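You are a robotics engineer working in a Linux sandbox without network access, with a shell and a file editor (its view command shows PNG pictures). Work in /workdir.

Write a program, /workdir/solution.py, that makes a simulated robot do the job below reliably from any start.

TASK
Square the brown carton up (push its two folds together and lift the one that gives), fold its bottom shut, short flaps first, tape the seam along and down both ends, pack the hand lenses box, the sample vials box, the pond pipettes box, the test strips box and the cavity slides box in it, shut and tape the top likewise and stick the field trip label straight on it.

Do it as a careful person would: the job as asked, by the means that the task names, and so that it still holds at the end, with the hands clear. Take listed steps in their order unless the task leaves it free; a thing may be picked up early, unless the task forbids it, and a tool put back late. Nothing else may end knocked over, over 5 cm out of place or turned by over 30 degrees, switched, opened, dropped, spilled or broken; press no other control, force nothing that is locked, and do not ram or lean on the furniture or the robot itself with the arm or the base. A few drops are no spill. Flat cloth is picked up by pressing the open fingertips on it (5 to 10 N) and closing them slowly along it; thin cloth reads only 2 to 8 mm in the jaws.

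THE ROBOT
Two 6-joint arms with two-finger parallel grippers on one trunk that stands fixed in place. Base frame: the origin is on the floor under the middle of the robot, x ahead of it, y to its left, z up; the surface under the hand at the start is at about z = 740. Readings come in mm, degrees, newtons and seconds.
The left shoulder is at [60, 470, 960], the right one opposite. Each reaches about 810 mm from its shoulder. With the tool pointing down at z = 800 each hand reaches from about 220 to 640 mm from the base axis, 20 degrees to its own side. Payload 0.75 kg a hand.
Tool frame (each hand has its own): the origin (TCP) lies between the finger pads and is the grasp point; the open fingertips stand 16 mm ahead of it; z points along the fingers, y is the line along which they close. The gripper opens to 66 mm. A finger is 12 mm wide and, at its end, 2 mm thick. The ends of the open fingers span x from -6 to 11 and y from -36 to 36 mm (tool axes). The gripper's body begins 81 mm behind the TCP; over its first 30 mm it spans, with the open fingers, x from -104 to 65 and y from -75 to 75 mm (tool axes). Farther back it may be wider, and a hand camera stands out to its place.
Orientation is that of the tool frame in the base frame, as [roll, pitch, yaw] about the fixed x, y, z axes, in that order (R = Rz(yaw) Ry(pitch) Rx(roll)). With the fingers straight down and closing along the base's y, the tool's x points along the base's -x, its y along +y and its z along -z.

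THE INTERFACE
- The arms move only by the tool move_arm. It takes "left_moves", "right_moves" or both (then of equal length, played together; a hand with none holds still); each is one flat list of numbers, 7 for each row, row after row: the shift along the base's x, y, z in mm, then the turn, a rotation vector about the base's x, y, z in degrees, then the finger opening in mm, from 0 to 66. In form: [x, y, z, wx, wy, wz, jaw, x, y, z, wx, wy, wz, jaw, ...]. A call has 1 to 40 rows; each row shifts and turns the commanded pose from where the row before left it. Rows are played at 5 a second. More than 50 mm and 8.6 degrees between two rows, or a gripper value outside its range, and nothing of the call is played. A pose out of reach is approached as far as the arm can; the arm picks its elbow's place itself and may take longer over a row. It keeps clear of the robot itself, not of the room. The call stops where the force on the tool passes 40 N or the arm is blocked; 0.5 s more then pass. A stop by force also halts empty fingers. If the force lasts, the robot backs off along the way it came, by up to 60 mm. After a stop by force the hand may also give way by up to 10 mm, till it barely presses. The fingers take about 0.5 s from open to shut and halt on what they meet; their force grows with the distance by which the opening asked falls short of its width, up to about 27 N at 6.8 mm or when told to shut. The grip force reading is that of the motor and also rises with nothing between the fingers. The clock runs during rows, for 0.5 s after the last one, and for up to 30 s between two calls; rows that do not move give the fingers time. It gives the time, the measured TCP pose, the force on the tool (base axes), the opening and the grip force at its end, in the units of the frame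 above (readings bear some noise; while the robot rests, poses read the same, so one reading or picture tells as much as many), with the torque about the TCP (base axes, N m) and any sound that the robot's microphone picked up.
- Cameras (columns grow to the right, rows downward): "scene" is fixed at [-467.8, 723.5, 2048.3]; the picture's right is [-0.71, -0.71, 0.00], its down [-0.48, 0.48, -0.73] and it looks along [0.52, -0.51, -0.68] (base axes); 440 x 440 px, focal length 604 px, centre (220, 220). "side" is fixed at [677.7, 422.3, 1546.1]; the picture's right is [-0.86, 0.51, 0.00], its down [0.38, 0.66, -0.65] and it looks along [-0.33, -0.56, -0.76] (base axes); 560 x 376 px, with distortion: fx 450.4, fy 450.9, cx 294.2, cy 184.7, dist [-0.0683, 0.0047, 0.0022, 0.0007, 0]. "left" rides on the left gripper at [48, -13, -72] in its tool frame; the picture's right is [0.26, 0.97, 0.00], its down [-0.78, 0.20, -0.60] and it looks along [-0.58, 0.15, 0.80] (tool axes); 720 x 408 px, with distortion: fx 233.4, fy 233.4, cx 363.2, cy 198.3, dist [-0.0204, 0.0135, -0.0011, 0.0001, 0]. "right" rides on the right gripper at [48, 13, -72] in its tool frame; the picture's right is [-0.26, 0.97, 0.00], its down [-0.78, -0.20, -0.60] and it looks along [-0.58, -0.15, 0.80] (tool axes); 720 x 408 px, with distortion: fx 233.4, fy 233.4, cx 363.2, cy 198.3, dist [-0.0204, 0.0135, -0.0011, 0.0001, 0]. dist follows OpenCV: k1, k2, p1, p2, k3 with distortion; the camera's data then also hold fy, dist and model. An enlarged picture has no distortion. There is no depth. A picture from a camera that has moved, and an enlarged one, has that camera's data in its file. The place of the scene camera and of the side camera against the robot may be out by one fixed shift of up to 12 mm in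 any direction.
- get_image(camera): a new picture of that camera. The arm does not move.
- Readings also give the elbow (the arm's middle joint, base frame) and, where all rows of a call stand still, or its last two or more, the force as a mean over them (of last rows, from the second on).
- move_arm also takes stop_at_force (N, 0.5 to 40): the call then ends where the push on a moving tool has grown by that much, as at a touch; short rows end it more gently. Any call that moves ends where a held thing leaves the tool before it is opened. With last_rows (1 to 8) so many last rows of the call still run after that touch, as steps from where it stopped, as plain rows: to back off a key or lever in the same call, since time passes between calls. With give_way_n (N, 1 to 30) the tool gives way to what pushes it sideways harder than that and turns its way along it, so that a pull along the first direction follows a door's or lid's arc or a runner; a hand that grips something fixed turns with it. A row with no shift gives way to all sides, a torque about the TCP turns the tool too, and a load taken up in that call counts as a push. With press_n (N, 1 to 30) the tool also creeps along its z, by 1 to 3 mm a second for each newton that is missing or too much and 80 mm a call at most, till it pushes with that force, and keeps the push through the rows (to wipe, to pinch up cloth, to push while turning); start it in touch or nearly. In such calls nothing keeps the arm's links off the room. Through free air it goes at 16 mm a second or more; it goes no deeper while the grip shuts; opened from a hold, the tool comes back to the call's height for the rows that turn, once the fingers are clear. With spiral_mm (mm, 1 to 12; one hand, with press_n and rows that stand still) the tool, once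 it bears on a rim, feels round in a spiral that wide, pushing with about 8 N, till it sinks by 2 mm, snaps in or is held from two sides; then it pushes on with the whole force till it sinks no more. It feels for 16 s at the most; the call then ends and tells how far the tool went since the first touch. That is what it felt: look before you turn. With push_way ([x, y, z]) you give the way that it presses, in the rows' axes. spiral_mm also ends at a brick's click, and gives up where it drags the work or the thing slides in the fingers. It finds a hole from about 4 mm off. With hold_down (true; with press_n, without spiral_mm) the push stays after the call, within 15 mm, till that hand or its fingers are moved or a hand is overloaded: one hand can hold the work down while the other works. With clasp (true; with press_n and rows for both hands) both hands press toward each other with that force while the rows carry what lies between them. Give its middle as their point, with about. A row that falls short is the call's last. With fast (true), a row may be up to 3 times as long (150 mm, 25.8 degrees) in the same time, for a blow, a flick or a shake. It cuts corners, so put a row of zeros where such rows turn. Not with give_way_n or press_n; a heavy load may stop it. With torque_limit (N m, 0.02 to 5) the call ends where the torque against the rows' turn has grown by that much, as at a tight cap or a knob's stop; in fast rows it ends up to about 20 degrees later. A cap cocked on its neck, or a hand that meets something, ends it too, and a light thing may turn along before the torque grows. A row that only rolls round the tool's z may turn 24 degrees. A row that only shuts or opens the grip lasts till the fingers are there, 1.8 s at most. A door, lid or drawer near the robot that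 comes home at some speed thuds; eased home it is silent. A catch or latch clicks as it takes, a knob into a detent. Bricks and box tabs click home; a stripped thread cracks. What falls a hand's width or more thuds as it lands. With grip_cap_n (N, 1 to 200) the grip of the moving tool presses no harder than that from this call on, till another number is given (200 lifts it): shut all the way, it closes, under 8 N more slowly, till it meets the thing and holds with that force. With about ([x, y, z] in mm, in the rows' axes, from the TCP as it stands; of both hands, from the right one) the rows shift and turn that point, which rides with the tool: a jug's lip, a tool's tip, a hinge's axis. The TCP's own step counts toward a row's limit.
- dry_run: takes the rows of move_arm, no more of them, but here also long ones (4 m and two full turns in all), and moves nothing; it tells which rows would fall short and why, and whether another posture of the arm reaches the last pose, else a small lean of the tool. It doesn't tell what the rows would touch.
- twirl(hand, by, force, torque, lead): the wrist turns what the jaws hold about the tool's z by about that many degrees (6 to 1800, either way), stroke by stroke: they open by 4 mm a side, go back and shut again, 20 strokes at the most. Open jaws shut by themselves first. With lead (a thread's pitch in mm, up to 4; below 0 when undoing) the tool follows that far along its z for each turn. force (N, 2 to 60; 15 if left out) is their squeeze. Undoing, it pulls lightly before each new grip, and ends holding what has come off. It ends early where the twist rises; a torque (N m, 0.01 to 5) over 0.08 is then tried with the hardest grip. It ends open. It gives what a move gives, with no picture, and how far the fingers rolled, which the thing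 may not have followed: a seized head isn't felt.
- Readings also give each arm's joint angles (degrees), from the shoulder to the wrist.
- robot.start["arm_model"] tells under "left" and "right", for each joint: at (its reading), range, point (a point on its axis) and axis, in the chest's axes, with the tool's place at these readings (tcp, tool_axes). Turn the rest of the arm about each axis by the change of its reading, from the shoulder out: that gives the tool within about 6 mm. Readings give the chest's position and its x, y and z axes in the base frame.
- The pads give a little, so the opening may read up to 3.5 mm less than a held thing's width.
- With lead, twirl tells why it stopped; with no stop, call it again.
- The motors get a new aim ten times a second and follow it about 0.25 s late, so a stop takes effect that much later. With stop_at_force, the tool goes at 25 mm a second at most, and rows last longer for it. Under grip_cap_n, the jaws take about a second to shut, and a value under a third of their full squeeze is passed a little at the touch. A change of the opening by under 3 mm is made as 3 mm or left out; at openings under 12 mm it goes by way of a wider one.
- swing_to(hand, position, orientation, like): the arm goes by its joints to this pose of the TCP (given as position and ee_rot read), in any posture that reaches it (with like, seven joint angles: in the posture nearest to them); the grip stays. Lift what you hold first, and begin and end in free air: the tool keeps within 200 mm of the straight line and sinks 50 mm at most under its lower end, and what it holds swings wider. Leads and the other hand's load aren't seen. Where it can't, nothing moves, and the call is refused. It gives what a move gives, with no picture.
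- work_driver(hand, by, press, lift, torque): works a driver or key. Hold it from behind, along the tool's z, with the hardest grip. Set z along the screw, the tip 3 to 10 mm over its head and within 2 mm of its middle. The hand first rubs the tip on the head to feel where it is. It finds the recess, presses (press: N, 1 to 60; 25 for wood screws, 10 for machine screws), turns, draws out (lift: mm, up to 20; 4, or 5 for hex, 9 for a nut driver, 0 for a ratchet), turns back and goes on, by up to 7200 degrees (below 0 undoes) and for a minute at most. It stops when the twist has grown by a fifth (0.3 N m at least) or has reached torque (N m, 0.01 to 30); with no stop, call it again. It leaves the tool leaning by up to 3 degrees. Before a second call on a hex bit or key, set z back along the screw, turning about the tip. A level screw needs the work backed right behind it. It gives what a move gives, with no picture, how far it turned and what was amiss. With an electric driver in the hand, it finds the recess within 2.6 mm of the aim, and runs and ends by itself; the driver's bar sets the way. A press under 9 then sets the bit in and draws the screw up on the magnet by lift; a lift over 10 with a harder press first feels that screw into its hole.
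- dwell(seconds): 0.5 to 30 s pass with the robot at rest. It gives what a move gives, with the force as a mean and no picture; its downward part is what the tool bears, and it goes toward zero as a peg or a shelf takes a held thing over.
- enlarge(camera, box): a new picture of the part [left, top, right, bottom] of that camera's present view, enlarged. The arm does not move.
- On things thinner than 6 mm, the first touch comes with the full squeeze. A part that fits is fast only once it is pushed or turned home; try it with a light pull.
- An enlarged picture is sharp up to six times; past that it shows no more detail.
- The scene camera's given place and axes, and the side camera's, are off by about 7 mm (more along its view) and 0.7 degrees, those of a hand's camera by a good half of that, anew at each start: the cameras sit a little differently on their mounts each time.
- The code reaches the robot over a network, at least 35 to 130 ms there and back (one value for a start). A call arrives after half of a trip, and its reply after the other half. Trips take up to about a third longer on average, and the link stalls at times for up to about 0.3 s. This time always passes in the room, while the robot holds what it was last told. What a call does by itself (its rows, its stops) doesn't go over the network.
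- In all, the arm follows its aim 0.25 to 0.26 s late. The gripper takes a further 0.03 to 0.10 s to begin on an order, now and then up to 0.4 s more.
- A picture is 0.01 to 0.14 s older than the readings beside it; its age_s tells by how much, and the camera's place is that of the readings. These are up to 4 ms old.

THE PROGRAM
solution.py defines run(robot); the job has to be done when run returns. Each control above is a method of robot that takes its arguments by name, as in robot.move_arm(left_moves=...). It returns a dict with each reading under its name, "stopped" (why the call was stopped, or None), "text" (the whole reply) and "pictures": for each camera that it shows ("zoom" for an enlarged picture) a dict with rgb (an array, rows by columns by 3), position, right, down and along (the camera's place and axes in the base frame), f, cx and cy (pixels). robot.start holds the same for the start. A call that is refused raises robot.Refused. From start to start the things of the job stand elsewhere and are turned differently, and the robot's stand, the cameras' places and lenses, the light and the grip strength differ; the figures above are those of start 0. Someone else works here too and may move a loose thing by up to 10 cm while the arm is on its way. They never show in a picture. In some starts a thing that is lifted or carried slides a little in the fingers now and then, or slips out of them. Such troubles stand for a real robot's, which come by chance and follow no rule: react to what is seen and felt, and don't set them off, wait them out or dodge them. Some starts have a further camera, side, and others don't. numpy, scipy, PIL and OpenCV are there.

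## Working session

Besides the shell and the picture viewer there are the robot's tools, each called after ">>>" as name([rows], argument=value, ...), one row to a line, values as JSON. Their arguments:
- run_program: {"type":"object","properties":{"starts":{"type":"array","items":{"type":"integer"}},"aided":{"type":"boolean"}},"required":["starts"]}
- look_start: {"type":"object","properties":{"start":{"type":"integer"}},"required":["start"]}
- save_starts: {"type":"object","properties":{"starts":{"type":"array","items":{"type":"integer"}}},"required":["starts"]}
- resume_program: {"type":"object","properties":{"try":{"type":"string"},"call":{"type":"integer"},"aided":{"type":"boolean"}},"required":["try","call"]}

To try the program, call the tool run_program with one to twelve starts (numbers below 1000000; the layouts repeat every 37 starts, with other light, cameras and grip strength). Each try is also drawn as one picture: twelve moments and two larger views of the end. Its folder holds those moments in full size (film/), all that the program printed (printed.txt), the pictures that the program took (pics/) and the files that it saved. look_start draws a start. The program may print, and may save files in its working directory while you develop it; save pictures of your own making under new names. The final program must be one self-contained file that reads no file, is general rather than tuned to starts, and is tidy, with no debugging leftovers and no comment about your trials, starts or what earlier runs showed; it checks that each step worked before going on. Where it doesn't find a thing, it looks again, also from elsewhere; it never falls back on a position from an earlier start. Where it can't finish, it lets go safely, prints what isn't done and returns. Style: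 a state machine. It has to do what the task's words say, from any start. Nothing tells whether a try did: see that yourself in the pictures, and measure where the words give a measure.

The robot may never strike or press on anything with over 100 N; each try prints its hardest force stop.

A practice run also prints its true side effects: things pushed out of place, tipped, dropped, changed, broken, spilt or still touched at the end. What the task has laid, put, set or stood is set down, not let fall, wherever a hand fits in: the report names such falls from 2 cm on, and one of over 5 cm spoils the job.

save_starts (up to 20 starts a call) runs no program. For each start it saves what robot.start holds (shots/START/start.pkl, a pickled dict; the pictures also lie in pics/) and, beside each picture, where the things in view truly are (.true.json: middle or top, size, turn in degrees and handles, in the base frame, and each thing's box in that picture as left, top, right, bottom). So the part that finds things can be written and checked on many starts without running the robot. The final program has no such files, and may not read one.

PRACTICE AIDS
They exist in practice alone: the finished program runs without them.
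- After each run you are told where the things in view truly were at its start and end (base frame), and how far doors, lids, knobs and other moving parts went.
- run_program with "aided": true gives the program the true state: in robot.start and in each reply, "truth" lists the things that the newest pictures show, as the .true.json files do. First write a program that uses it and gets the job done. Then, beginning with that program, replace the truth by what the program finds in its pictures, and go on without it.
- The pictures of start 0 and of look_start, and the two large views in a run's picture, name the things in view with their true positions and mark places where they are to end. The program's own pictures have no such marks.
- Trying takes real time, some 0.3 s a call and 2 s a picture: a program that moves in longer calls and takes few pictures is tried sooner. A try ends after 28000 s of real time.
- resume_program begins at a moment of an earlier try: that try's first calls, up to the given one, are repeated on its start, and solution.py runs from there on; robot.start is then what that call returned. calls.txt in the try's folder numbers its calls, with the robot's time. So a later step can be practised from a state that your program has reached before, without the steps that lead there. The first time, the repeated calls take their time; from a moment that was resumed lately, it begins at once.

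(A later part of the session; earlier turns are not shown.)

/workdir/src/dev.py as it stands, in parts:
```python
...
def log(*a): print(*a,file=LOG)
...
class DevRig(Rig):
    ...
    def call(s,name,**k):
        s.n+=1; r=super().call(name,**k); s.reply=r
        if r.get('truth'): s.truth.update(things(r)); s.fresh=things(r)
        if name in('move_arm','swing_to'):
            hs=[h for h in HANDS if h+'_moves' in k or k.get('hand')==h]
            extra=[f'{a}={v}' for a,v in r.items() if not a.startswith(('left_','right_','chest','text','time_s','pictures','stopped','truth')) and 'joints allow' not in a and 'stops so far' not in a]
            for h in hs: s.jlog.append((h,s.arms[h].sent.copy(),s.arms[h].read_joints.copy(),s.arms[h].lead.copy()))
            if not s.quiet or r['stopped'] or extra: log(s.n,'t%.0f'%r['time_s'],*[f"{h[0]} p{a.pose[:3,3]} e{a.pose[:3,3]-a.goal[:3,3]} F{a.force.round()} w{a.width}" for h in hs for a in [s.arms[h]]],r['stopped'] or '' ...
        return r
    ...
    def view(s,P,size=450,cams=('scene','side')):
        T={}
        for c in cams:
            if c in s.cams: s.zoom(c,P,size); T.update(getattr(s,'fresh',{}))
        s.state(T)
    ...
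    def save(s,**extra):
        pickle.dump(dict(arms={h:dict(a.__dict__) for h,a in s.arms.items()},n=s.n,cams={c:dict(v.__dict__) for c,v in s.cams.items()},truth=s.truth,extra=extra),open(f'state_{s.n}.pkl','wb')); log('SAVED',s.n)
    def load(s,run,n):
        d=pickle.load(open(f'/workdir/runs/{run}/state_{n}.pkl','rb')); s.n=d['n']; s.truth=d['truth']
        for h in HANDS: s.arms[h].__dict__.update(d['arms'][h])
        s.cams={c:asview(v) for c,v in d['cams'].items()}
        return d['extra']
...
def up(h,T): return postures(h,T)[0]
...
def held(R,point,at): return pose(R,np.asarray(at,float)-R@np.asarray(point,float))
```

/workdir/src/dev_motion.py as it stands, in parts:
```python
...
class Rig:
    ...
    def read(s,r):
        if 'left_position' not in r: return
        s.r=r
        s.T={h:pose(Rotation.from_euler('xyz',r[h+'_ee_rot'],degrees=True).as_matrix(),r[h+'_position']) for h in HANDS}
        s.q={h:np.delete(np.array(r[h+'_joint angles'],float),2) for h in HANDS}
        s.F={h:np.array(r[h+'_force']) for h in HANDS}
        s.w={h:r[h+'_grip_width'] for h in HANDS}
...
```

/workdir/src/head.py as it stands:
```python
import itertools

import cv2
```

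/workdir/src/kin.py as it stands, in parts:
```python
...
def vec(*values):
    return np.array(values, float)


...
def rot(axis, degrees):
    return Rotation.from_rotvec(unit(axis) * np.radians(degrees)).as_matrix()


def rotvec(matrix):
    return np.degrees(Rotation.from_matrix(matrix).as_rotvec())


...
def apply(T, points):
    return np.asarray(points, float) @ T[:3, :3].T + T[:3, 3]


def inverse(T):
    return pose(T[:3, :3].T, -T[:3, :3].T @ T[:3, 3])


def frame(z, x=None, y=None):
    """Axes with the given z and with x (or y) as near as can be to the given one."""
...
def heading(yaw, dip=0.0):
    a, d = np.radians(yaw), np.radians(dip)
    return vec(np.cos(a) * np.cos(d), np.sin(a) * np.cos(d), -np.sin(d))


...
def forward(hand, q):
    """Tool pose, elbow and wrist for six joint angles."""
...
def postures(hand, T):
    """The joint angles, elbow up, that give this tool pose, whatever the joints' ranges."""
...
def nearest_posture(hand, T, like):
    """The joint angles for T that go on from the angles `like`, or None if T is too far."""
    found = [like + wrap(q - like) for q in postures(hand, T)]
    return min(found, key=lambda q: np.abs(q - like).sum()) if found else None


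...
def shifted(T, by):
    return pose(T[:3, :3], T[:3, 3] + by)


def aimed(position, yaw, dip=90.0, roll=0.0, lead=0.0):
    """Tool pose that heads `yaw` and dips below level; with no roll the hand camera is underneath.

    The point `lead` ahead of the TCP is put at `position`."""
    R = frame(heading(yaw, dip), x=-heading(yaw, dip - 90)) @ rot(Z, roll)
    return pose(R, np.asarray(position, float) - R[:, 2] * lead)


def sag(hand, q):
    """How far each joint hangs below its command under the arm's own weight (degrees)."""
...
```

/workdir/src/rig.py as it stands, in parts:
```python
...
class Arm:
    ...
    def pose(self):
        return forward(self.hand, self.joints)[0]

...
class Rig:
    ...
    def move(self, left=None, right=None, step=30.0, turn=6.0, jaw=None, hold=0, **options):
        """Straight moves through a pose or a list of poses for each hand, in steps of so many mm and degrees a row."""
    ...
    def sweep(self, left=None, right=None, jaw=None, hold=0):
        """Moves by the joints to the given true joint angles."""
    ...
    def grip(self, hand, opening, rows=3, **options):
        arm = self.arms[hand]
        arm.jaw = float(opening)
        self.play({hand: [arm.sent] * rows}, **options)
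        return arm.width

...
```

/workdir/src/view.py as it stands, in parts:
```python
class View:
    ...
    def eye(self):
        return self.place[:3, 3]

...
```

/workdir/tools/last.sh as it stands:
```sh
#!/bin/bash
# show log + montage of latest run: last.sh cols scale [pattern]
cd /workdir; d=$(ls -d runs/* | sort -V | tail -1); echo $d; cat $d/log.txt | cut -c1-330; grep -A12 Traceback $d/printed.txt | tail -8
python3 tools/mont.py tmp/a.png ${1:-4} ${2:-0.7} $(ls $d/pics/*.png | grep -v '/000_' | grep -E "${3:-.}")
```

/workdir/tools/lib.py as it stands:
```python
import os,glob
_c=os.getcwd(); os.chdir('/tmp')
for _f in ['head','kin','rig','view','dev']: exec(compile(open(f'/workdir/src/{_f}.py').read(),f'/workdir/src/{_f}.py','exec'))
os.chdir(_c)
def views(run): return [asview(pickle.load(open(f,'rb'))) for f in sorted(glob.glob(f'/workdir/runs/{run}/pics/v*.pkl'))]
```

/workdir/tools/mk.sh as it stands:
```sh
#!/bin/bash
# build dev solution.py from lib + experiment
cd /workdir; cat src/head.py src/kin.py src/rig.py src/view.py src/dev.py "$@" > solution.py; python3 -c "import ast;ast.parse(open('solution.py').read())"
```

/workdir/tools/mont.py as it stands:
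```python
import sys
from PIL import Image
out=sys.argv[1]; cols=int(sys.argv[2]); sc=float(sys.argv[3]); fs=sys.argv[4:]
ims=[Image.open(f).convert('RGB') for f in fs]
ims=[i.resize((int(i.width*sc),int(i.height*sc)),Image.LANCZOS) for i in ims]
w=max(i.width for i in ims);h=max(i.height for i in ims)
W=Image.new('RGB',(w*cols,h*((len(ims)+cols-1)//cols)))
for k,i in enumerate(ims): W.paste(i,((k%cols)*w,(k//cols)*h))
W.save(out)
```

View /workdir/tmp/a.png

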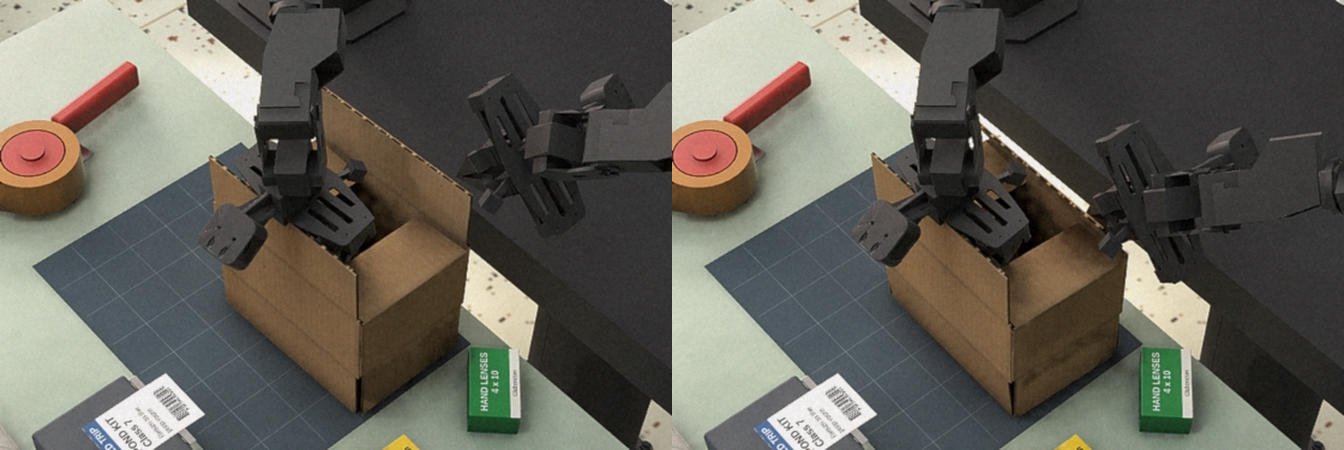

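```bash
cd /workdir; cat > exp/e29.py <<'E'
def run(robot):
    g=DevRig(robot); g.load('041_start8',108)
    B=pose(rot(Z,-87),(339,-119,0)); P=vec(339,-119,900)
    def wedge(z,w=33): return B@held(rot(X,-10)@frame(-Z,x=-Y),(5,0,15.5),(0,w,900+z))
    def near(a,r=58,off=0,up_=0,u=-50):
        f=np.radians(a); p=vec(u,-(72-r*np.sin(f)+(2+off)*np.cos(f)),904+r*np.cos(f)+(2+off)*np.sin(f)+up_)
        return B@held(frame(heading(0,45),x=Y),(10,0,15.5),p)
    def far(a,r=50,off=0,up_=0,u=70):
        f=np.radians(a); p=vec(u,(72-r*np.sin(f)+(2+off)*np.cos(f))-22,904+r*np.cos(f)+(2+off)*np.sin(f)+up_)
        return B@held(aimed((0,0,0),180,65)[:3,:3],(10,0,15.5),p)
    def flat(z,u=5,w=15): return B@held(aimed((0,0,0),65,27,180)[:3,:3],(0,0,15.5),(u,w,906+z))
    g.move(right=wedge(25),left=near(0,off=15)); g.move(right=wedge(-22),step=5,hold=1); g.view(P,450,('side',))
    for A in ((0,20,35),(50,),(65,)):
        g.move(left=[near(a) for a in A],step=10,hold=1); g.view(P,450,('side',))
    g.save()
    g.move(jaw={'right':15},hold=3)
    g.move(right=wedge(100,25),hold=1); g.view(P,450,('side',))
    g.move(left=[near(a) for a in (78,90)],step=10,hold=1); g.view(P,450,('side',))
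    g.sweep(right=up('right',far(0,50,12,50)),jaw={'right':44})
    g.move(right=far(0,50,12),hold=1)
    g.move(right=[far(a) for a in (0,20,40,60,75,90)]+[far(90,off=-2)],step=10,hold=1); g.view(P,450,('side',))
    g.save()
E
tools/mk.sh exp/e29.py
```

```text
(no output)
```

>>> resume_program(try="041_start8", call=108, aided=true)

```text
start 8: the program ran to its end; ended at 180 s after 18 calls; force stops 0; side effects: pond box is still touched; pond box right bottom is still touched; picture: runs/043_start8/film.png
truly, at the start (base frame, mm): brown carton middle [390.0, -133.0, 743.0], turned -90.0 degrees; hand lenses box middle [283.0, 62.0, 756.0], turned -134.0 degrees; brown carton inside top [350.0, -133.0, 815.0], turned -90.0 degrees; sample vials box middle [438.0, 75.0, 757.0], turned 179.0 degrees; pond pipettes box middle [421.0, 240.0, 754.0], turned -88.0 degrees; test strips box middle [286.0, 250.0, 753.0], turned -109.0 degrees; cavity slides box middle [590.0, 115.0, 751.0], turned 120.0 degrees; field trip label middle [598.0, -108.0, 815.0], turned -90.0 degrees; brown carton back wall middle [390.0, -273.0, 752.0], turned to 178.0 degrees (shut 90.0, open 0.0); brown carton back top flap middle [471.0, -273.0, 752.0], turned to 0.0 degrees (shut 90.0, open 0.0); brown carton front top flap middle [471.0, -133.0, 743.0], turned to 0.0 degrees (shut 90.0, open 0.0); brown carton left wall middle [390.0, -98.0, 750.0], turned to 2.0 degrees (shut 90.0, open 0.0); brown carton back bottom flap middle [309.0, -273.0, 752.0], turned to 0.0 degrees (shut 90.0, open 0.0); brown carton left top flap middle [467.0, -98.0, 750.0], turned to 0.0 degrees (shut 90.0, open 0.0); brown carton front bottom flap middle [309.0, -133.0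, 743.0], turned to 0.0 degrees (shut 90.0, open 0.0); brown carton left bottom flap middle [313.0, -98.0, 750.0], turned to 0.0 degrees (shut 90.0, open 0.0)
truly, at the end (base frame, mm): brown carton middle [311.0, -100.0, 858.0], turned -111.0 degrees; hand lenses box middle [283.0, 62.0, 756.0], turned -134.0 degrees; brown carton inside top [378.0, -126.0, 898.0], turned -111.0 degrees; sample vials box middle [438.0, 75.0, 757.0], turned 179.0 degrees; pond pipettes box middle [421.0, 240.0, 754.0], turned -88.0 degrees; test strips box middle [286.0, 250.0, 753.0], turned -109.0 degrees; cavity slides box middle [590.0, 115.0, 751.0], turned 120.0 degrees; field trip label middle [598.0, -108.0, 815.0], turned -90.0 degrees; brown carton right bottom flap middle [353.0, -193.0, 899.0], turned to 90.8 degrees (shut 90.0, open 0.0); brown carton front bottom flap middle [318.0, -103.0, 939.0], turned to 11.9 degrees (shut 90.0, open 0.0); brown carton right wall middle [340.0, -226.0, 858.0], turned to 89.0 degrees (shut 90.0, open 0.0); brown carton left bottom flap middle [404.0, -60.0, 906.0], turned to 79.8 degrees (shut 90.0, open 0.0); brown carton back bottom flap middle [445.0, -154.0, 939.0], turned to 0.2 degrees (shut 90.0, open 0.0); brown carton left wall middle [417.0, -27.0, 858.0], turned to 89.0 degrees (shut 90.0, open 0.0); brown carton back wall middle [445.0, -154.0, 858.0], turned to 91.0 degrees (shut 90.0, open 0.0); brown carton front top flap middle [312.0, -100.0, 777.0], turned to 0.3 degrees (shut 90.0, open 0.0)
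truly, parts that move: brown carton back wall turns from 90 (shut) to 0 (open) degrees: 178 at the start, 91 to 178 on the way, 91 at the end; brown carton back top flap turns from 90 (shut) to 0 (open) degrees: 0 at the start, 0 to 9.4 on the way, 9.4 at the end; brown carton front top flap turns from 90 (shut) to 0 (open) degrees: 0 at the start, -1.1 to 0.3 on the way, 0.3 at the end; brown carton left wall turns from 90 (shut) to 0 (open) degrees: 2 at the start, 2 to 89 on the way, 89 at the end; brown carton back bottom flap turns from 90 (shut) to 0 (open) degrees: 0 at the start, -4.7 to 1.3 on the way, 0.2 at the end; brown carton left top flap turns from 90 (shut) to 0 (open) degrees: 0 at the start, 0 to 0 on the way, 0 at the end; brown carton front bottom flap turns from 90 (shut) to 0 (open) degrees: 0 at the start, -0.4 to 38.8 on the way, 11.9 at the end; brown carton left bottom flap turns from 90 (shut) to 0 (open) degrees: 0 at the start, 0 to 96.7 on the way, 79.8 at the end
```

```bash
cd /workdir; tools/last.sh 4 0.55
```

```text
runs/043_start8
109 t159 l p[235.8 -60.6 968.1] e[-1.1  2.7 -4.9] F[-4.  8. -0.] w0.0 r p[ 379.8 -119.1  936.3] e[ 0.2 -2.2 -3.1] F[-9. -8. -2.] w66.1 
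110 t162 r p[ 382.7 -116.5  895.2] e[3.1 0.4 2.8] F[ 2.  2. 10.] w51.2 
   TRUTH {'brown carton': ([270.0, -119.0, 861.0], -87.0, 91)} Bb=-4 Bt=0 Bw=93 Fb=-0 Lb=97 Lw=87 Rb=92 Rw=87
112 t164 l p[271.7 -66.2 964.8] e[-13.8  -5.4   1.2] F[-9.  8.  4.] w0.0 
   TRUTH {'brown carton': ([273.0, -119.0, 860.0], -87.0, 91)} Bb=-4 Bt=2 Bw=93 Fb=18 Lb=97 Lw=87 Rb=92 Rw=87
114 t165 l p[283.2 -66.1 957.3] e[-13.8  -6.    3.5] F[-7.  8.  6.] w0.0 
   TRUTH {'brown carton': ([274.0, -119.0, 858.0], -87.0, 90)} Bb=-5 Bt=4 Bw=93 Fb=29 Lb=96 Lw=87 Rb=92 Rw=87
116 t166 l p[285.1 -70.9 946. ] e[-20.5 -11.2   4.8] F[-8.  8.  8.] w0.0 
   TRUTH {'brown carton': ([275.0, -119.0, 858.0], -87.0, 90)} Bb=-5 Bt=4 Bw=93 Fb=39 Lb=96 Lw=87 Rb=92 Rw=87
SAVED 117
118 t168 r p[ 385.3 -118.   894.2] e[ 5.7 -1.2  1.8] F[-1. -0.  8.] w15.4 
119 t170 r p[ 371.5 -118.2 1011.4] e[-0.1 -0.9 -3. ] F[ 1.  1. -4.] w15.4 
   TRUTH {'brown carton': ([309.0, -102.0, 858.0], -100.0, 90)} Bb=1 Bw=92 Fb=15 Ft=-1 Lb=85 Lw=88 Rb=72 Rw=88
121 t172 l p[309.7 -59.2 915.4] e[-2.1  0.2 -1.5] F[-2.  5.  5.] w0.0 
   TRUTH {'brown carton': ([316.0, -101.0, 858.0], -101.0, 90)} Bb=1 Bw=92 Fb=15 Ft=-1 Lb=85 Lt=0 Lw=88 Rb=72
123 t176 r p[ 407.3 -183.5 1020. ] e[ 0.9 -0.5 -2.3] F[10.  5.  1.] w44.5 
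124 t177 r p[ 407.3 -182.9  969.2] e[ 0.9  0.1 -3. ] F[1. 0. 5.] w44.5 
125 t180 r p[ 344.5 -186.3  920.9] e[ 1.9  0.1 -1.4] F[ 2. -0.  7.] w44.2 
   TRUTH {'brown carton': ([311.0, -100.0, 858.0], -111.0, 90)} Bb=0 Bw=91 Fb=12 Ft=0 Lb=80 Lw=89 Rb=91 Rw=89
SAVED 126
```

View /workdir/tmp/a.png

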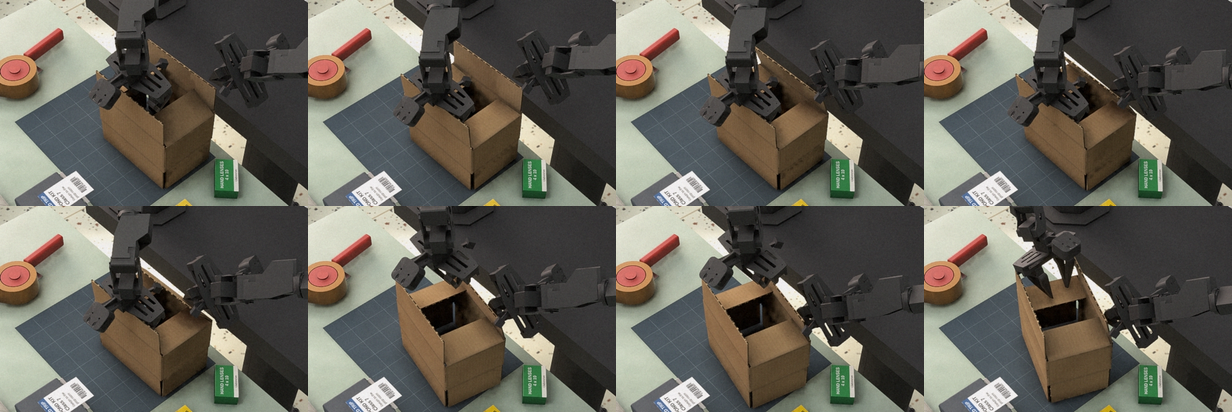

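```bash
cd /workdir; python3 - <<'E'
s=open('src/dev.py').read()
s=s.replace("s.jlog.append((h,s.arms[h].sent.copy(),s.arms[h].read_joints.copy(),s.arms[h].lead.copy()))","s.jlog.append((h,s.arms[h].sent.copy(),s.arms[h].read_joints.copy(),s.arms[h].force.copy(),np.array(r[h+'_torque']))); pickle.dump(s.jlog,open('jlog.pkl','wb'))")
open('src/dev.py','w').write(s)
E
cat > exp/e30.py <<'E'
def run(robot):
    g=DevRig(robot); g.load('043_start8',117)
    B=pose(rot(Z,-87),(347,-119,0)); P=vec(339,-119,900)
    def near(a,r=58,off=0,up_=0,u=-50):
        f=np.radians(a); p=vec(u,-(72-r*np.sin(f)+(2+off)*np.cos(f)),904+r*np.cos(f)+(2+off)*np.sin(f)+up_)
        return B@held(frame(heading(0,45),x=Y),(10,0,15.5),p)
    for a,o in ((65,-8),(75,-10),(85,-10),(90,-12)):
        g.move(left=near(a,off=o),step=8,hold=1); g.view(P,300,('side',)); log('   tip',apply(inverse(B)@g.left.pose,(10,0,15.5)))
    g.save()
E
tools/mk.sh exp/e30.py
```

```text
(no output)
```

>>> resume_program(try="043_start8", call=117, aided=true)

```text
start 8: the program ran to its end; ended at 171 s after 8 calls; force stops 0; side effects: pond box back bottom is still touched; pond box front bottom is still touched; pond box left bottom is still touched; pond box right bottom is still touched; picture: runs/044_start8/film.png
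truly, at the start (base frame, mm): brown carton middle [390.0, -133.0, 743.0], turned -90.0 degrees; hand lenses box middle [283.0, 62.0, 756.0], turned -134.0 degrees; brown carton inside top [350.0, -133.0, 815.0], turned -90.0 degrees; sample vials box middle [438.0, 75.0, 757.0], turned 179.0 degrees; pond pipettes box middle [421.0, 240.0, 754.0], turned -88.0 degrees; test strips box middle [286.0, 250.0, 753.0], turned -109.0 degrees; cavity slides box middle [590.0, 115.0, 751.0], turned 120.0 degrees; field trip label middle [598.0, -108.0, 815.0], turned -90.0 degrees; brown carton back wall middle [390.0, -273.0, 752.0], turned to 178.0 degrees (shut 90.0, open 0.0); brown carton back top flap middle [471.0, -273.0, 752.0], turned to 0.0 degrees (shut 90.0, open 0.0); brown carton front top flap middle [471.0, -133.0, 743.0], turned to 0.0 degrees (shut 90.0, open 0.0); brown carton left wall middle [390.0, -98.0, 750.0], turned to 2.0 degrees (shut 90.0, open 0.0); brown carton back bottom flap middle [309.0, -273.0, 752.0], turned to 0.0 degrees (shut 90.0, open 0.0); brown carton left top flap middle [467.0, -98.0, 750.0], turned to 0.0 degrees (shut 90.0, open 0.0); brown carton front bottom flap middle [309.0, -133.0, 743.0], turned to 0.0 degrees (shut 90.0, open 0.0); brown carton left bottom flap middle [313.0, -98.0, 750.0], turned to 0.0 degrees (shut 90.0, open 0.0)
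truly, at the end (base frame, mm): brown carton middle [274.0, -119.0, 858.0], turned -87.0 degrees; hand lenses box middle [283.0, 62.0, 756.0], turned -134.0 degrees; brown carton inside top [346.0, -116.0, 898.0], turned -87.0 degrees; sample vials box middle [438.0, 75.0, 757.0], turned 179.0 degrees; pond pipettes box middle [421.0, 240.0, 754.0], turned -88.0 degrees; test strips box middle [286.0, 250.0, 753.0], turned -109.0 degrees; cavity slides box middle [590.0, 115.0, 751.0], turned 120.0 degrees; field trip label middle [598.0, -108.0, 815.0], turned -90.0 degrees; brown carton left bottom flap middle [341.0, -48.0, 896.0], turned to 96.5 degrees (shut 90.0, open 0.0); brown carton back wall middle [418.0, -119.0, 858.0], turned to 92.8 degrees (shut 90.0, open 0.0); brown carton front bottom flap middle [310.0, -117.0, 903.0], turned to 90.5 degrees (shut 90.0, open 0.0); brown carton back bottom flap middle [421.0, -118.0, 939.0], turned to -4.7 degrees (shut 90.0, open 0.0); brown carton left wall middle [341.0, -12.0, 858.0], turned to 87.2 degrees (shut 90.0, open 0.0); brown carton right bottom flap middle [351.0, -190.0, 899.0], turned to 91.7 degrees (shut 90.0, open 0.0); brown carton right wall middle [352.0, -226.0, 858.0], turned to 87.2 degrees (shut 90.0, open 0.0); brown carton back top flap middle [415.0, -119.0, 777.0], turned to 4.5 degrees (shut 90.0, open 0.0)
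truly, parts that move: brown carton back wall turns from 90 (shut) to 0 (open) degrees: 178 at the start, 92.6 to 178 on the way, 92.8 at the end; brown carton back top flap turns from 90 (shut) to 0 (open) degrees: 0 at the start, 0 to 4.6 on the way, 4.5 at the end; brown carton front top flap turns from 90 (shut) to 0 (open) degrees: 0 at the start, 0 to 0 on the way, 0 at the end; brown carton left wall turns from 90 (shut) to 0 (open) degrees: 2 at the start, 2 to 87.4 on the way, 87.2 at the end; brown carton back bottom flap turns from 90 (shut) to 0 (open) degrees: 0 at the start, -4.7 to 0 on the way, -4.7 at the end; brown carton left top flap turns from 90 (shut) to 0 (open) degrees: 0 at the start, 0 to 0 on the way, 0 at the end; brown carton front bottom flap turns from 90 (shut) to 0 (open) degrees: 0 at the start, -0.4 to 90.5 on the way, 90.5 at the end; brown carton left bottom flap turns from 90 (shut) to 0 (open) degrees: 0 at the start, 0 to 96.7 on the way, 96.5 at the end
```

```bash
cd /workdir; tools/last.sh 3 0.75; cat > /tmp/t.py <<'E'
exec(open('/workdir/tools/lib.py').read())
L=pickle.load(open(sorted(glob.glob('/workdir/runs/*/jlog.pkl'))[-1],'rb'))
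np.set_printoptions(precision=2)
for h,sent,q,F,M in L:
    T=forward(h,q)[0]; tau=[]
    for k in range(6):
        d=np.zeros(6); d[k]=0.01; U=forward(h,q+d)[0]
        tau.append((F@(U[:3,3]-T[:3,3])/1000+M@np.radians(rotvec(U[:3,:3]@T[:3,:3].T)))/np.radians(0.01))
    print(h,np.array(tau),q-sent-sag(h,q))
E
python3 /tmp/t.py
```

```text
runs/044_start8
118 t168 l p[293.3 -71.1 937.1] e[-23.7 -11.6   3.1] F[-10.   8.   6.] w0.0 
   TRUTH {'brown carton': ([275.0, -119.0, 858.0], -87.0, 90)} Bb=-5 Bt=4 Bw=93 Fb=57 Lb=96 Lw=87 Rb=92 Rw=87
   tip [-39.1 -41.7 926.2]
120 t169 l p[298.5 -71.5 928.3] e[-21.4 -12.2   6.1] F[-4. -1.  8.] w0.0 
   TRUTH {'brown carton': ([275.0, -119.0, 858.0], -87.0, 90)} Bb=-5 Bt=5 Bw=93 Fb=73 Lb=96 Lw=87 Rb=92 Rw=87
   tip [-38.4 -36.3 917.6]
122 t170 l p[318.3 -62.1 917.3] e[-2.  -2.8  5.2] F[-0. -2.  8.] w0.0 
   TRUTH {'brown carton': ([275.0, -119.0, 858.0], -87.0, 90)} Bb=-5 Bt=4 Bw=93 Fb=90 Lb=96 Lw=87 Rb=92 Rw=87
   tip [-47.2 -15.6 906.5]
124 t171 l p[319.7 -63.3 916.4] e[-0.2 -4.  11.4] F[-0.  1. 13.] w0.0 
   TRUTH {'brown carton': ([274.0, -119.0, 858.0], -87.0, 90)} Bb=-5 Bt=4 Bw=93 Fb=90 Lb=96 Lw=87 Rb=92 Rw=87
   tip [-45.8 -14.2 905.8]
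SAVED 125
left [ 3.73 -3.61  0.58  0.42  1.68 -0.05] [ 2.64 -0.94  0.24  0.16 -0.11 -0.35]
left [ 2.76 -4.41 -2.53  0.8   0.4   0.02] [ 2.57 -1.11 -0.7  -0.29  0.12  0.  ]
left [ 0.8  -4.44 -3.35  0.52 -0.41 -0.08] [ 0.53 -1.14 -0.5  -0.35 -0.1   0.13]
left [ 0.06 -7.66 -4.7   0.65 -0.47 -0.06] [ 0.35 -1.57 -0.7  -0.13 -0.26  0.32]
```

View /workdir/tmp/a.png

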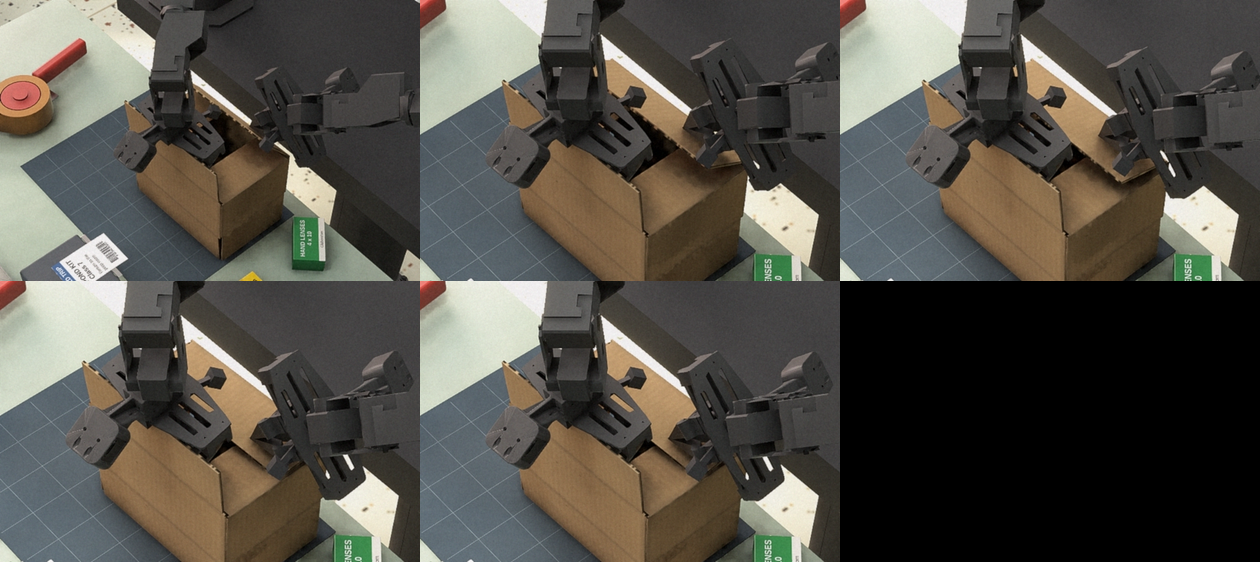

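```bash
cd /workdir
cat >> src/kin.py <<'E'


GIVE = vec(0.72, 0.21, 0.18, 0.7, 0.3, 1.0)


def loaded(hand, T, force):
    """The pose to command so that the soft arm stands at T while it pushes with this force."""
    found = postures(hand, T)
    if not found:
        return T
    q = found[0]
    speeds = np.array([forward(hand, q + d)[0][:3, 3] - T[:3, 3] for d in np.eye(6) * 0.01]) / 0.01
    torques = np.degrees(speeds) @ force / 1000
    return shifted(T, (GIVE * torques) @ speeds)
E
cat > exp/e31.py <<'E'
def run(robot):
    g=DevRig(robot); g.load('044_start8',125)
    B=pose(rot(Z,-87),(346,-118,0)); P=vec(339,-119,900); RB=B[:3,:3]
    def wedge(z,w=33): return B@held(rot(X,-10)@frame(-Z,x=-Y),(5,0,15.5),(0,w,900+z))
    def far(a,r=50,off=0,up_=0,u=60,F=0):
        f=np.radians(a); p=vec(u,(72-r*np.sin(f)+(2+off)*np.cos(f))-22,904+r*np.cos(f)+(2+off)*np.sin(f)+up_)
        return loaded('right',B@held(aimed((0,0,0),180,65)[:3,:3],(10,0,15.5),p),RB@vec(0,-np.cos(f),-np.sin(f))*F)
    def flat(z,u=5,w=15,F=0): return loaded('left',B@held(aimed((0,0,0),65,27,180)[:3,:3],(0,0,15.5),(u,w,906+z)),-Z*F)
    g.move(jaw={'right':15},hold=3)
    g.move(right=wedge(100,25),hold=1); g.view(P,400,('side',))
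    g.sweep(right=up('right',far(0,50,12,50)),jaw={'right':44})
    g.move(right=far(0,50,12),hold=1)
    for A in ((0,20,40),(60,75,90)):
        g.move(right=[far(a,F=5+a/30) for a in A],step=10,hold=1); g.view(P,400,('side',))
    g.move(left=shifted(g.left.pose,50*Z),hold=1); g.view(P,400,('side',)); g.save()
    g.sweep(left=nearest_posture('left',flat(50),g.left.goal_joints))
    g.move(left=flat(0,F=10),step=10,hold=1); g.view(P,400,('side',))
    g.move(right=shifted(g.right.goal,vec(0,-60,80)),hold=1); g.view(P,400); g.save()
E
tools/mk.sh exp/e31.py
```

```text
(no output)
```

>>> resume_program(try="044_start8", call=125, aided=true)

```text
start 8: the program ran to its end; ended at 193 s after 17 calls; force stops 0; side effects: pond box front bottom is still touched; picture: runs/045_start8/film.png
truly, at the start (base frame, mm): brown carton middle [390.0, -133.0, 743.0], turned -90.0 degrees; hand lenses box middle [283.0, 62.0, 756.0], turned -134.0 degrees; brown carton inside top [350.0, -133.0, 815.0], turned -90.0 degrees; sample vials box middle [438.0, 75.0, 757.0], turned 179.0 degrees; pond pipettes box middle [421.0, 240.0, 754.0], turned -88.0 degrees; test strips box middle [286.0, 250.0, 753.0], turned -109.0 degrees; cavity slides box middle [590.0, 115.0, 751.0], turned 120.0 degrees; field trip label middle [598.0, -108.0, 815.0], turned -90.0 degrees; brown carton back wall middle [390.0, -273.0, 752.0], turned to 178.0 degrees (shut 90.0, open 0.0); brown carton back top flap middle [471.0, -273.0, 752.0], turned to 0.0 degrees (shut 90.0, open 0.0); brown carton front top flap middle [471.0, -133.0, 743.0], turned to 0.0 degrees (shut 90.0, open 0.0); brown carton left wall middle [390.0, -98.0, 750.0], turned to 2.0 degrees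 (shut 90.0, open 0.0); brown carton back bottom flap middle [309.0, -273.0, 752.0], turned to 0.0 degrees (shut 90.0, open 0.0); brown carton left top flap middle [467.0, -98.0, 750.0], turned to 0.0 degrees (shut 90.0, open 0.0); brown carton front bottom flap middle [309.0, -133.0, 743.0], turned to 0.0 degrees (shut 90.0, open 0.0); brown carton left bottom flap middle [313.0, -98.0, 750.0], turned to 0.0 degrees (shut 90.0, open 0.0)
truly, at the end (base frame, mm): brown carton middle [233.0, -108.0, 857.0], turned -101.0 degrees; hand lenses box middle [283.0, 62.0, 756.0], turned -134.0 degrees; brown carton inside top [303.0, -121.0, 898.0], turned -101.0 degrees; sample vials box middle [438.0, 75.0, 757.0], turned 179.0 degrees; pond pipettes box middle [421.0, 240.0, 754.0], turned -88.0 degrees; test strips box middle [286.0, 250.0, 753.0], turned -109.0 degrees; cavity slides box middle [590.0, 115.0, 751.0], turned 120.0 degrees; field trip label middle [598.0, -108.0, 815.0], turned -90.0 degrees; brown carton back bottom flap middle [372.0, -137.0, 940.0], turned to 0.8 degrees (shut 90.0, open 0.0); brown carton back wall middle [374.0, -137.0, 859.0], turned to 91.0 degrees (shut 90.0, open 0.0); brown carton left bottom flap middle [315.0, -52.0, 900.0], turned to 90.0 degrees (shut 90.0, open 0.0); brown carton front bottom flap middle [267.0, -114.0, 903.0], turned to 90.3 degrees (shut 90.0, open 0.0); brown carton right bottom flap middle [290.0, -192.0, 899.0], turned to 90.0 degrees (shut 90.0, open 0.0); brown carton left wall middle [323.0, -17.0, 859.0], turned to 89.0 degrees (shut 90.0, open 0.0); brown carton back top flap middle [376.0, -136.0, 777.0], turned to -2.5 degrees (shut 90.0, open 0.0); brown carton right wall middle [283.0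, -227.0, 857.0], turned to 89.0 degrees (shut 90.0, open 0.0)
truly, parts that move: brown carton back wall turns from 90 (shut) to 0 (open) degrees: 178 at the start, 91 to 178 on the way, 91 at the end; brown carton back top flap turns from 90 (shut) to 0 (open) degrees: 0 at the start, -3.1 to 4.7 on the way, -2.5 at the end; brown carton front top flap turns from 90 (shut) to 0 (open) degrees: 0 at the start, -0.9 to 0 on the way, -0.9 at the end; brown carton left wall turns from 90 (shut) to 0 (open) degrees: 2 at the start, 2 to 89 on the way, 89 at the end; brown carton back bottom flap turns from 90 (shut) to 0 (open) degrees: 0 at the start, -4.7 to 9.1 on the way, 0.8 at the end; brown carton left top flap turns from 90 (shut) to 0 (open) degrees: 0 at the start, 0 to 0 on the way, 0 at the end; brown carton front bottom flap turns from 90 (shut) to 0 (open) degrees: 0 at the start, 0 to 90.5 on the way, 90.3 at the end; brown carton left bottom flap turns from 90 (shut) to 0 (open) degrees: 0 at the start, 0 to 96.5 on the way, 90 at the end
```

```bash
cd /workdir; tools/last.sh 4 0.6
```

```text
runs/045_start8
126 t173 r p[ 385.1 -118.2  894.6] e[ 5.6 -1.4  2.2] F[ 0. -2.  8.] w15.4 
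127 t175 r p[ 379.9 -117.7 1006.4] e[ 1.3 -1.4 -8. ] F[ 1.  1. -4.] w15.4 
   TRUTH {'brown carton': ([275.0, -119.0, 858.0], -87.0, 90)} Bb=-1 Bw=93 Fb=90 Ft=-1 Lb=90 Lt=0 Lw=87 Rb=90
129 t179 r p[ 413.5 -171.7 1019.3] e[ 0.6  0.4 -3. ] F[10.  7.  2.] w44.2 
130 t180 r p[ 412.4 -173.1  968.2] e[-0.5 -1.1 -4.1] F[1. 0. 4.] w44.2 
131 t182 r p[ 371.2 -177.9  961.2] e[10.7 -7.2  4.7] F[12.  3.  4.] w45.1 
   TRUTH {'brown carton': ([256.0, -118.0, 858.0], -92.0, 90)} Bb=9 Bw=92 Fb=90 Lb=90 Lt=0 Lw=88 Rb=90 Rw=88
133 t184 r p[ 354.1 -183.1  916.3] e[ 7.4 -5.1 -0.3] F[6. 0. 8.] w44.8 
   TRUTH {'brown carton': ([239.0, -108.0, 857.0], -99.0, 90)} Bb=2 Bw=92 Fb=90 Lb=90 Lt=0 Lw=88 Rb=95 Rw=88
135 t185 l p[314.2 -65.  961.1] e[-0.7  0.8 -5. ] F[ 2. -2. -5.] w0.0 
   TRUTH {'brown carton': ([237.0, -107.0, 858.0], -100.0, 90)} Bb=2 Bt=-3 Bw=92 Fb=53 Lb=88 Lw=88 Rb=97 Rw=88
SAVED 136
137 t189 l p[ 346.1 -117.5  958.8] e[-2.3 -0.5 -4.3] F[-2. 13.  2.] w0.0 
138 t191 l p[ 353.3 -112.7  908.3] e[ 6.7  0.3 16.9] F[ 1.  2. 13.] w0.0 
   TRUTH {'brown carton': ([235.0, -107.0, 857.0], -100.0, 89)} Bb=1 Bt=-3 Bw=91 Fb=90 Lb=90 Lw=89 Rb=96 Rw=89
140 t193 r p[ 345.7 -238.3  994.2] e[-1.  -0.3 -2.4] F[ 1.  1. -5.] w44.2 
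   TRUTH {'brown carton': ([233.0, -108.0, 857.0], -101.0, 89)} Bb=1 Bt=-2 Bw=91 Fb=90 Lb=90 Lw=89 Rb=90 Rw=89
SAVED 142
```

View /workdir/tmp/a.png

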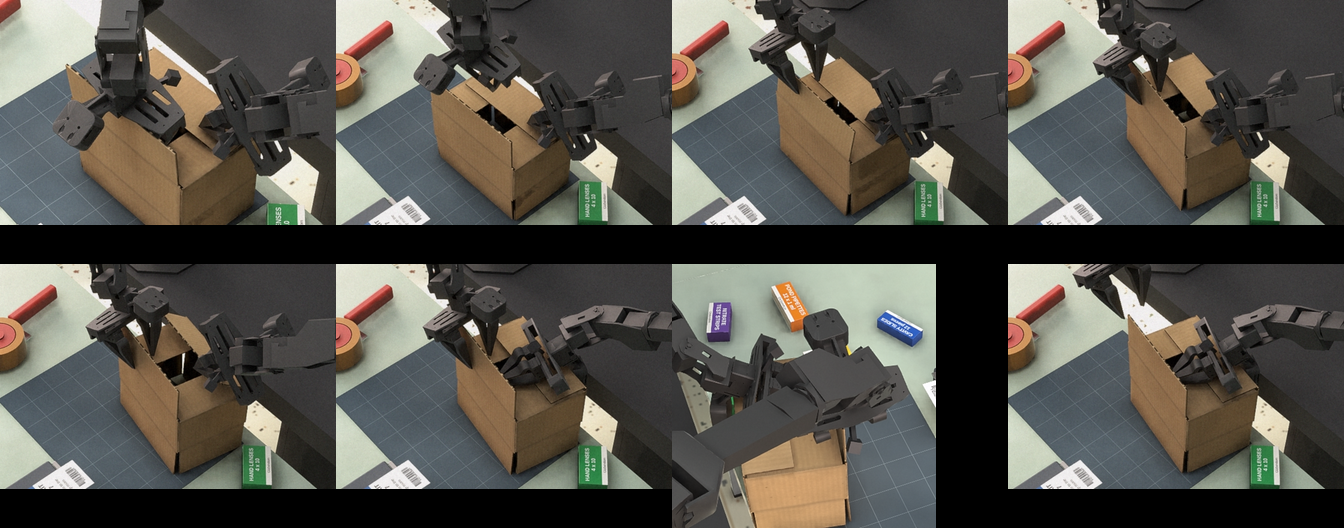

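```bash
cd /workdir
cat > exp/e32.py <<'E'
def run(robot):
    g=DevRig(robot); g.load('044_start8',125)
    B=pose(rot(Z,-87),(346,-118,0)); P=vec(339,-139,900); RB=B[:3,:3]
    def wedge(z,w=33): return B@held(rot(X,-10)@frame(-Z,x=-Y),(5,0,15.5),(0,w,900+z))
    def far(a,r=52,u=84): return B@pose(rot(X,a),(0,72,904))@held(aimed((0,0,0),180,15)[:3,:3],(5,0,15.5),(u,0,r))
    def flat(z,u=5,w=15,F=0): return loaded('left',B@held(aimed((0,0,0),65,27,180)[:3,:3],(0,0,15.5),(u,w,906+z)),-Z*F)
    g.move(jaw={'right':15},hold=3)
    g.move(right=wedge(100,25))
    g.sweep(right=up('right',far(0,75,150)),jaw={'right':36})
    g.move(right=[far(0,52,125),far(0)],hold=1); g.view(P,400,('side',))
    g.grip('right',0)
    for A in ((15,30,45),(60,70,78)):
        g.move(right=[far(a) for a in A],step=10,hold=1); g.view(P,400,('side',))
    g.move(left=shifted(g.left.pose,60*Z),hold=1); g.view(P,400,('side',)); g.save()
    g.sweep(left=nearest_posture('left',flat(55),g.left.goal_joints))
    g.move(left=flat(12,F=3),step=10,hold=1); g.view(P,400,('side',))
    g.grip('right',10); g.move(right=far(78,52,150),step=10)
    g.move(left=flat(0,F=12),step=10,hold=1); g.view(P,400); g.save()
E
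cat > /tmp/t.py <<'E'
exec(open('/workdir/tools/lib.py').read())
for zz in (904,834):
  B=pose(rot(Z,-87),(346,-118,0))
  def far(a,r=52,u=84): return B@pose(rot(X,a),(0,72,zz))@held(aimed((0,0,0),180,15)[:3,:3],(5,0,15.5),(u,0,r))
  for T in (far(0,75,150),far(0),far(40),far(78),far(78,52,150)): print(postures('right',T))
E
python3 /tmp/t.py; tools/mk.sh exp/e32.py
```

```text
[array([  -0.1,   17. ,  112.4,   76.4,   82.9, -128.9]), array([  -0.1,   17. ,  112.4, -103.6,  -82.9,   51.1])]
[array([  10. ,   20.2,  112.8,   83.5,   74.8, -131.2]), array([ 10. ,  20.2, 112.8, -96.5, -74.8,  48.8])]
[array([ 11.6,  14.7, 130. ,  98.4,  70.1, 174.7]), array([ 11.6,  14.7, 130. , -81.6, -70.1,  -5.3])]
[array([ 12.8,  23.4, 137.9, 112.4,  79.4, 118.8]), array([ 12.8,  23.4, 137.9, -67.6, -79.4, -61.2])]
[array([ -1.3,  23.2, 138.6,  98.9,  83.8, 119.6]), array([ -1.3,  23.2, 138.6, -81.1, -83.8, -60.4])]
[array([  -0.1,   26.5,  114.3,   78.1,   80.3, -140.2]), array([  -0.1,   26.5,  114.3, -101.9,  -80.3,   39.8])]
[array([  10. ,   30.2,  113.8,   86.6,   73.9, -142.6]), array([ 10. ,  30.2, 113.8, -93.4, -73.9,  37.4])]
[array([ 11.6,  27.8, 129.8, 102.7,  72.5, 161.3]), array([ 11.6,  27.8, 129.8, -77.3, -72.5, -18.7])]
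[array([ 12.8,  39.1, 134.3, 114. ,  84.2, 107.7]), array([ 12.8,  39.1, 134.3, -66. , -84.2, -72.3])]
[array([ -1.3,  39. , 135. , 100. ,  85.8, 107.6]), array([ -1.3,  39. , 135. , -80. , -85.8, -72.4])]
```

```bash
cd /workdir; sed -i 's/aimed((0,0,0),180,15)/aimed((0,0,0),180,15,180)/' exp/e32.py; tools/mk.sh exp/e32.py
```

```text
(no output)
```

>>> resume_program(try="044_start8", call=125, aided=true)

```text
start 8: the program ran to its end; ended at 200 s after 20 calls; force stops 0; side effects: pond box back bottom is still touched; pond box front bottom is still touched; picture: runs/046_start8/film.png
truly, at the start (base frame, mm): brown carton middle [390.0, -133.0, 743.0], turned -90.0 degrees; hand lenses box middle [283.0, 62.0, 756.0], turned -134.0 degrees; brown carton inside top [350.0, -133.0, 815.0], turned -90.0 degrees; sample vials box middle [438.0, 75.0, 757.0], turned 179.0 degrees; pond pipettes box middle [421.0, 240.0, 754.0], turned -88.0 degrees; test strips box middle [286.0, 250.0, 753.0], turned -109.0 degrees; cavity slides box middle [590.0, 115.0, 751.0], turned 120.0 degrees; field trip label middle [598.0, -108.0, 815.0], turned -90.0 degrees; brown carton back wall middle [390.0, -273.0, 752.0], turned to 178.0 degrees (shut 90.0, open 0.0); brown carton back top flap middle [471.0, -273.0, 752.0], turned to 0.0 degrees (shut 90.0, open 0.0); brown carton front top flap middle [471.0, -133.0, 743.0], turned to 0.0 degrees (shut 90.0, open 0.0); brown carton left wall middle [390.0, -98.0, 750.0], turned to 2.0 degrees (shut 90.0, open 0.0); brown carton back bottom flap middle [309.0, -273.0, 752.0], turned to 0.0 degrees (shut 90.0, open 0.0); brown carton left top flap middle [467.0, -98.0, 750.0], turned to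 0.0 degrees (shut 90.0, open 0.0); brown carton front bottom flap middle [309.0, -133.0, 743.0], turned to 0.0 degrees (shut 90.0, open 0.0); brown carton left bottom flap middle [313.0, -98.0, 750.0], turned to 0.0 degrees (shut 90.0, open 0.0)
truly, at the end (base frame, mm): brown carton middle [274.0, -118.0, 858.0], turned -90.0 degrees; hand lenses box middle [283.0, 62.0, 756.0], turned -134.0 degrees; brown carton inside top [346.0, -118.0, 898.0], turned -90.0 degrees; sample vials box middle [438.0, 75.0, 757.0], turned 179.0 degrees; pond pipettes box middle [421.0, 240.0, 754.0], turned -88.0 degrees; test strips box middle [286.0, 250.0, 753.0], turned -109.0 degrees; cavity slides box middle [590.0, 115.0, 751.0], turned 120.0 degrees; field trip label middle [598.0, -108.0, 815.0], turned -90.0 degrees; brown carton back bottom flap middle [382.0, -125.0, 903.0], turned to 90.3 degrees (shut 90.0, open 0.0); brown carton front bottom flap middle [309.0, -118.0, 904.0], turned to 88.6 degrees (shut 90.0, open 0.0); brown carton left bottom flap middle [344.0, -50.0, 900.0], turned to 90.0 degrees (shut 90.0, open 0.0); brown carton right bottom flap middle [347.0, -193.0, 900.0], turned to 90.0 degrees (shut 90.0, open 0.0); brown carton right wall middle [345.0, -228.0, 858.0], turned to 87.2 degrees (shut 90.0, open 0.0); brown carton back wall middle [417.0, -125.0, 858.0], turned to 92.8 degrees (shut 90.0, open 0.0); brown carton left wall middle [346.0, -15.0, 858.0], turned to 87.2 degrees (shut 90.0, open 0.0); brown carton right top flap middle [345.0, -228.0, 780.0], turned to -0.0 degrees (shut 90.0, open 0.0)
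truly, parts that move: brown carton back wall turns from 90 (shut) to 0 (open) degrees: 178 at the start, 92.5 to 178 on the way, 92.8 at the end; brown carton back top flap turns from 90 (shut) to 0 (open) degrees: 0 at the start, 0 to 4.7 on the way, 4.7 at the end; brown carton front top flap turns from 90 (shut) to 0 (open) degrees: 0 at the start, -0.9 to 0 on the way, -0.9 at the end; brown carton left wall turns from 90 (shut) to 0 (open) degrees: 2 at the start, 2 to 87.5 on the way, 87.2 at the end; brown carton back bottom flap turns from 90 (shut) to 0 (open) degrees: 0 at the start, -4.7 to 90.3 on the way, 90.3 at the end; brown carton left top flap turns from 90 (shut) to 0 (open) degrees: 0 at the start, 0 to 0 on the way, 0 at the end; brown carton front bottom flap turns from 90 (shut) to 0 (open) degrees: 0 at the start, 0 to 90.5 on the way, 88.6 at the end; brown carton left bottom flap turns from 90 (shut) to 0 (open) degrees: 0 at the start, 0 to 96.5 on the way, 90 at the end
```

```bash
cd /workdir; tools/last.sh 4 0.6
```

```text
runs/046_start8
126 t173 r p[ 385.1 -118.2  894.5] e[ 5.6 -1.4  2.1] F[ 0. -2.  8.] w14.6 
127 t175 r p[ 379.8 -117.9 1009.3] e[ 1.2 -1.6 -5.1] F[-1. -1. -4.] w14.6 
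128 t179 r p[ 427.  -280.6  976.6] e[ 0.4 -0.3 -1.6] F[ 9.  0. -4.] w35.6 
129 t181 r p[ 423.  -215.8  951.4] e[-0.2 -1.4 -3.8] F[-6. -2.  2.] w35.6 
   TRUTH {'brown carton': ([275.0, -119.0, 858.0], -87.0, 90)} Bb=-1 Bw=93 Fb=90 Lb=90 Lt=0 Lw=87 Rb=90 Rw=87
131 t182 r p[ 424.2 -215.4  951.9] e[ 1.1 -1.1 -3.3] F[-6. -2.  1.] w2.2 
132 t185 r p[ 389.7 -218.8  940.2] e[ 2.7 -2.6  0. ] F[3. 1. 2.] w2.5 
   TRUTH {'brown carton': ([273.0, -120.0, 858.0], -88.0, 90)} Bb=42 Bw=93 Fb=90 Lb=90 Lt=0 Lw=87 Rb=90 Rw=87
134 t187 r p[ 377.  -219.1  916.5] e[ 3.9 -2.1  1.9] F[-0. -3. 15.] w2.5 
   TRUTH {'brown carton': ([273.0, -119.0, 858.0], -88.0, 90)} Bb=75 Bw=93 Fb=90 Lb=90 Lw=87 Rb=90 Rt=-0 Rw=87
136 t188 l p[318.8 -62.9 971.1] e[-0.2  1.2 -5.5] F[ 0. -1. -7.] w0.0 
   TRUTH {'brown carton': ([274.0, -119.0, 858.0], -88.0, 90)} Bb=75 Bw=93 Fb=53 Lb=90 Lw=87 Rb=90 Rt=-0 Rw=87
SAVED 137
138 t192 l p[ 346.3 -115.8  964.5] e[-2.1  1.2 -3.5] F[-1. 11.  1.] w0.0 
139 t194 l p[ 353.5 -113.1  930.8] e[ 5.6  2.8 12.3] F[-0.  1. 11.] w0.0 
   TRUTH {'brown carton': ([275.0, -116.0, 859.0], -89.0, 90)} Bb=76 Bw=93 Fb=75 Lb=89 Lw=87 Rb=89 Rt=-0 Rw=87
141 t196 r p[ 378.  -218.9  920.2] e[ 4.9 -1.9  5.6] F[-2. -0.  5.] w9.8 
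142 t198 r p[ 375.4 -283.   910.5] e[-1.2 -0.1 -4.1] F[-3.  1.  3.] w10.4 
143 t200 l p[ 349.5 -118.3  913.8] e[ 3.3 -6.  26.8] F[ 1. -6. 16.] w0.0 
   TRUTH {'brown carton': ([274.0, -118.0, 858.0], -90.0, 90)} Bb=90 Bw=93 Fb=89 Lb=90 Lw=87 Rb=90 Rt=-0 Rw=87
SAVED 145
```

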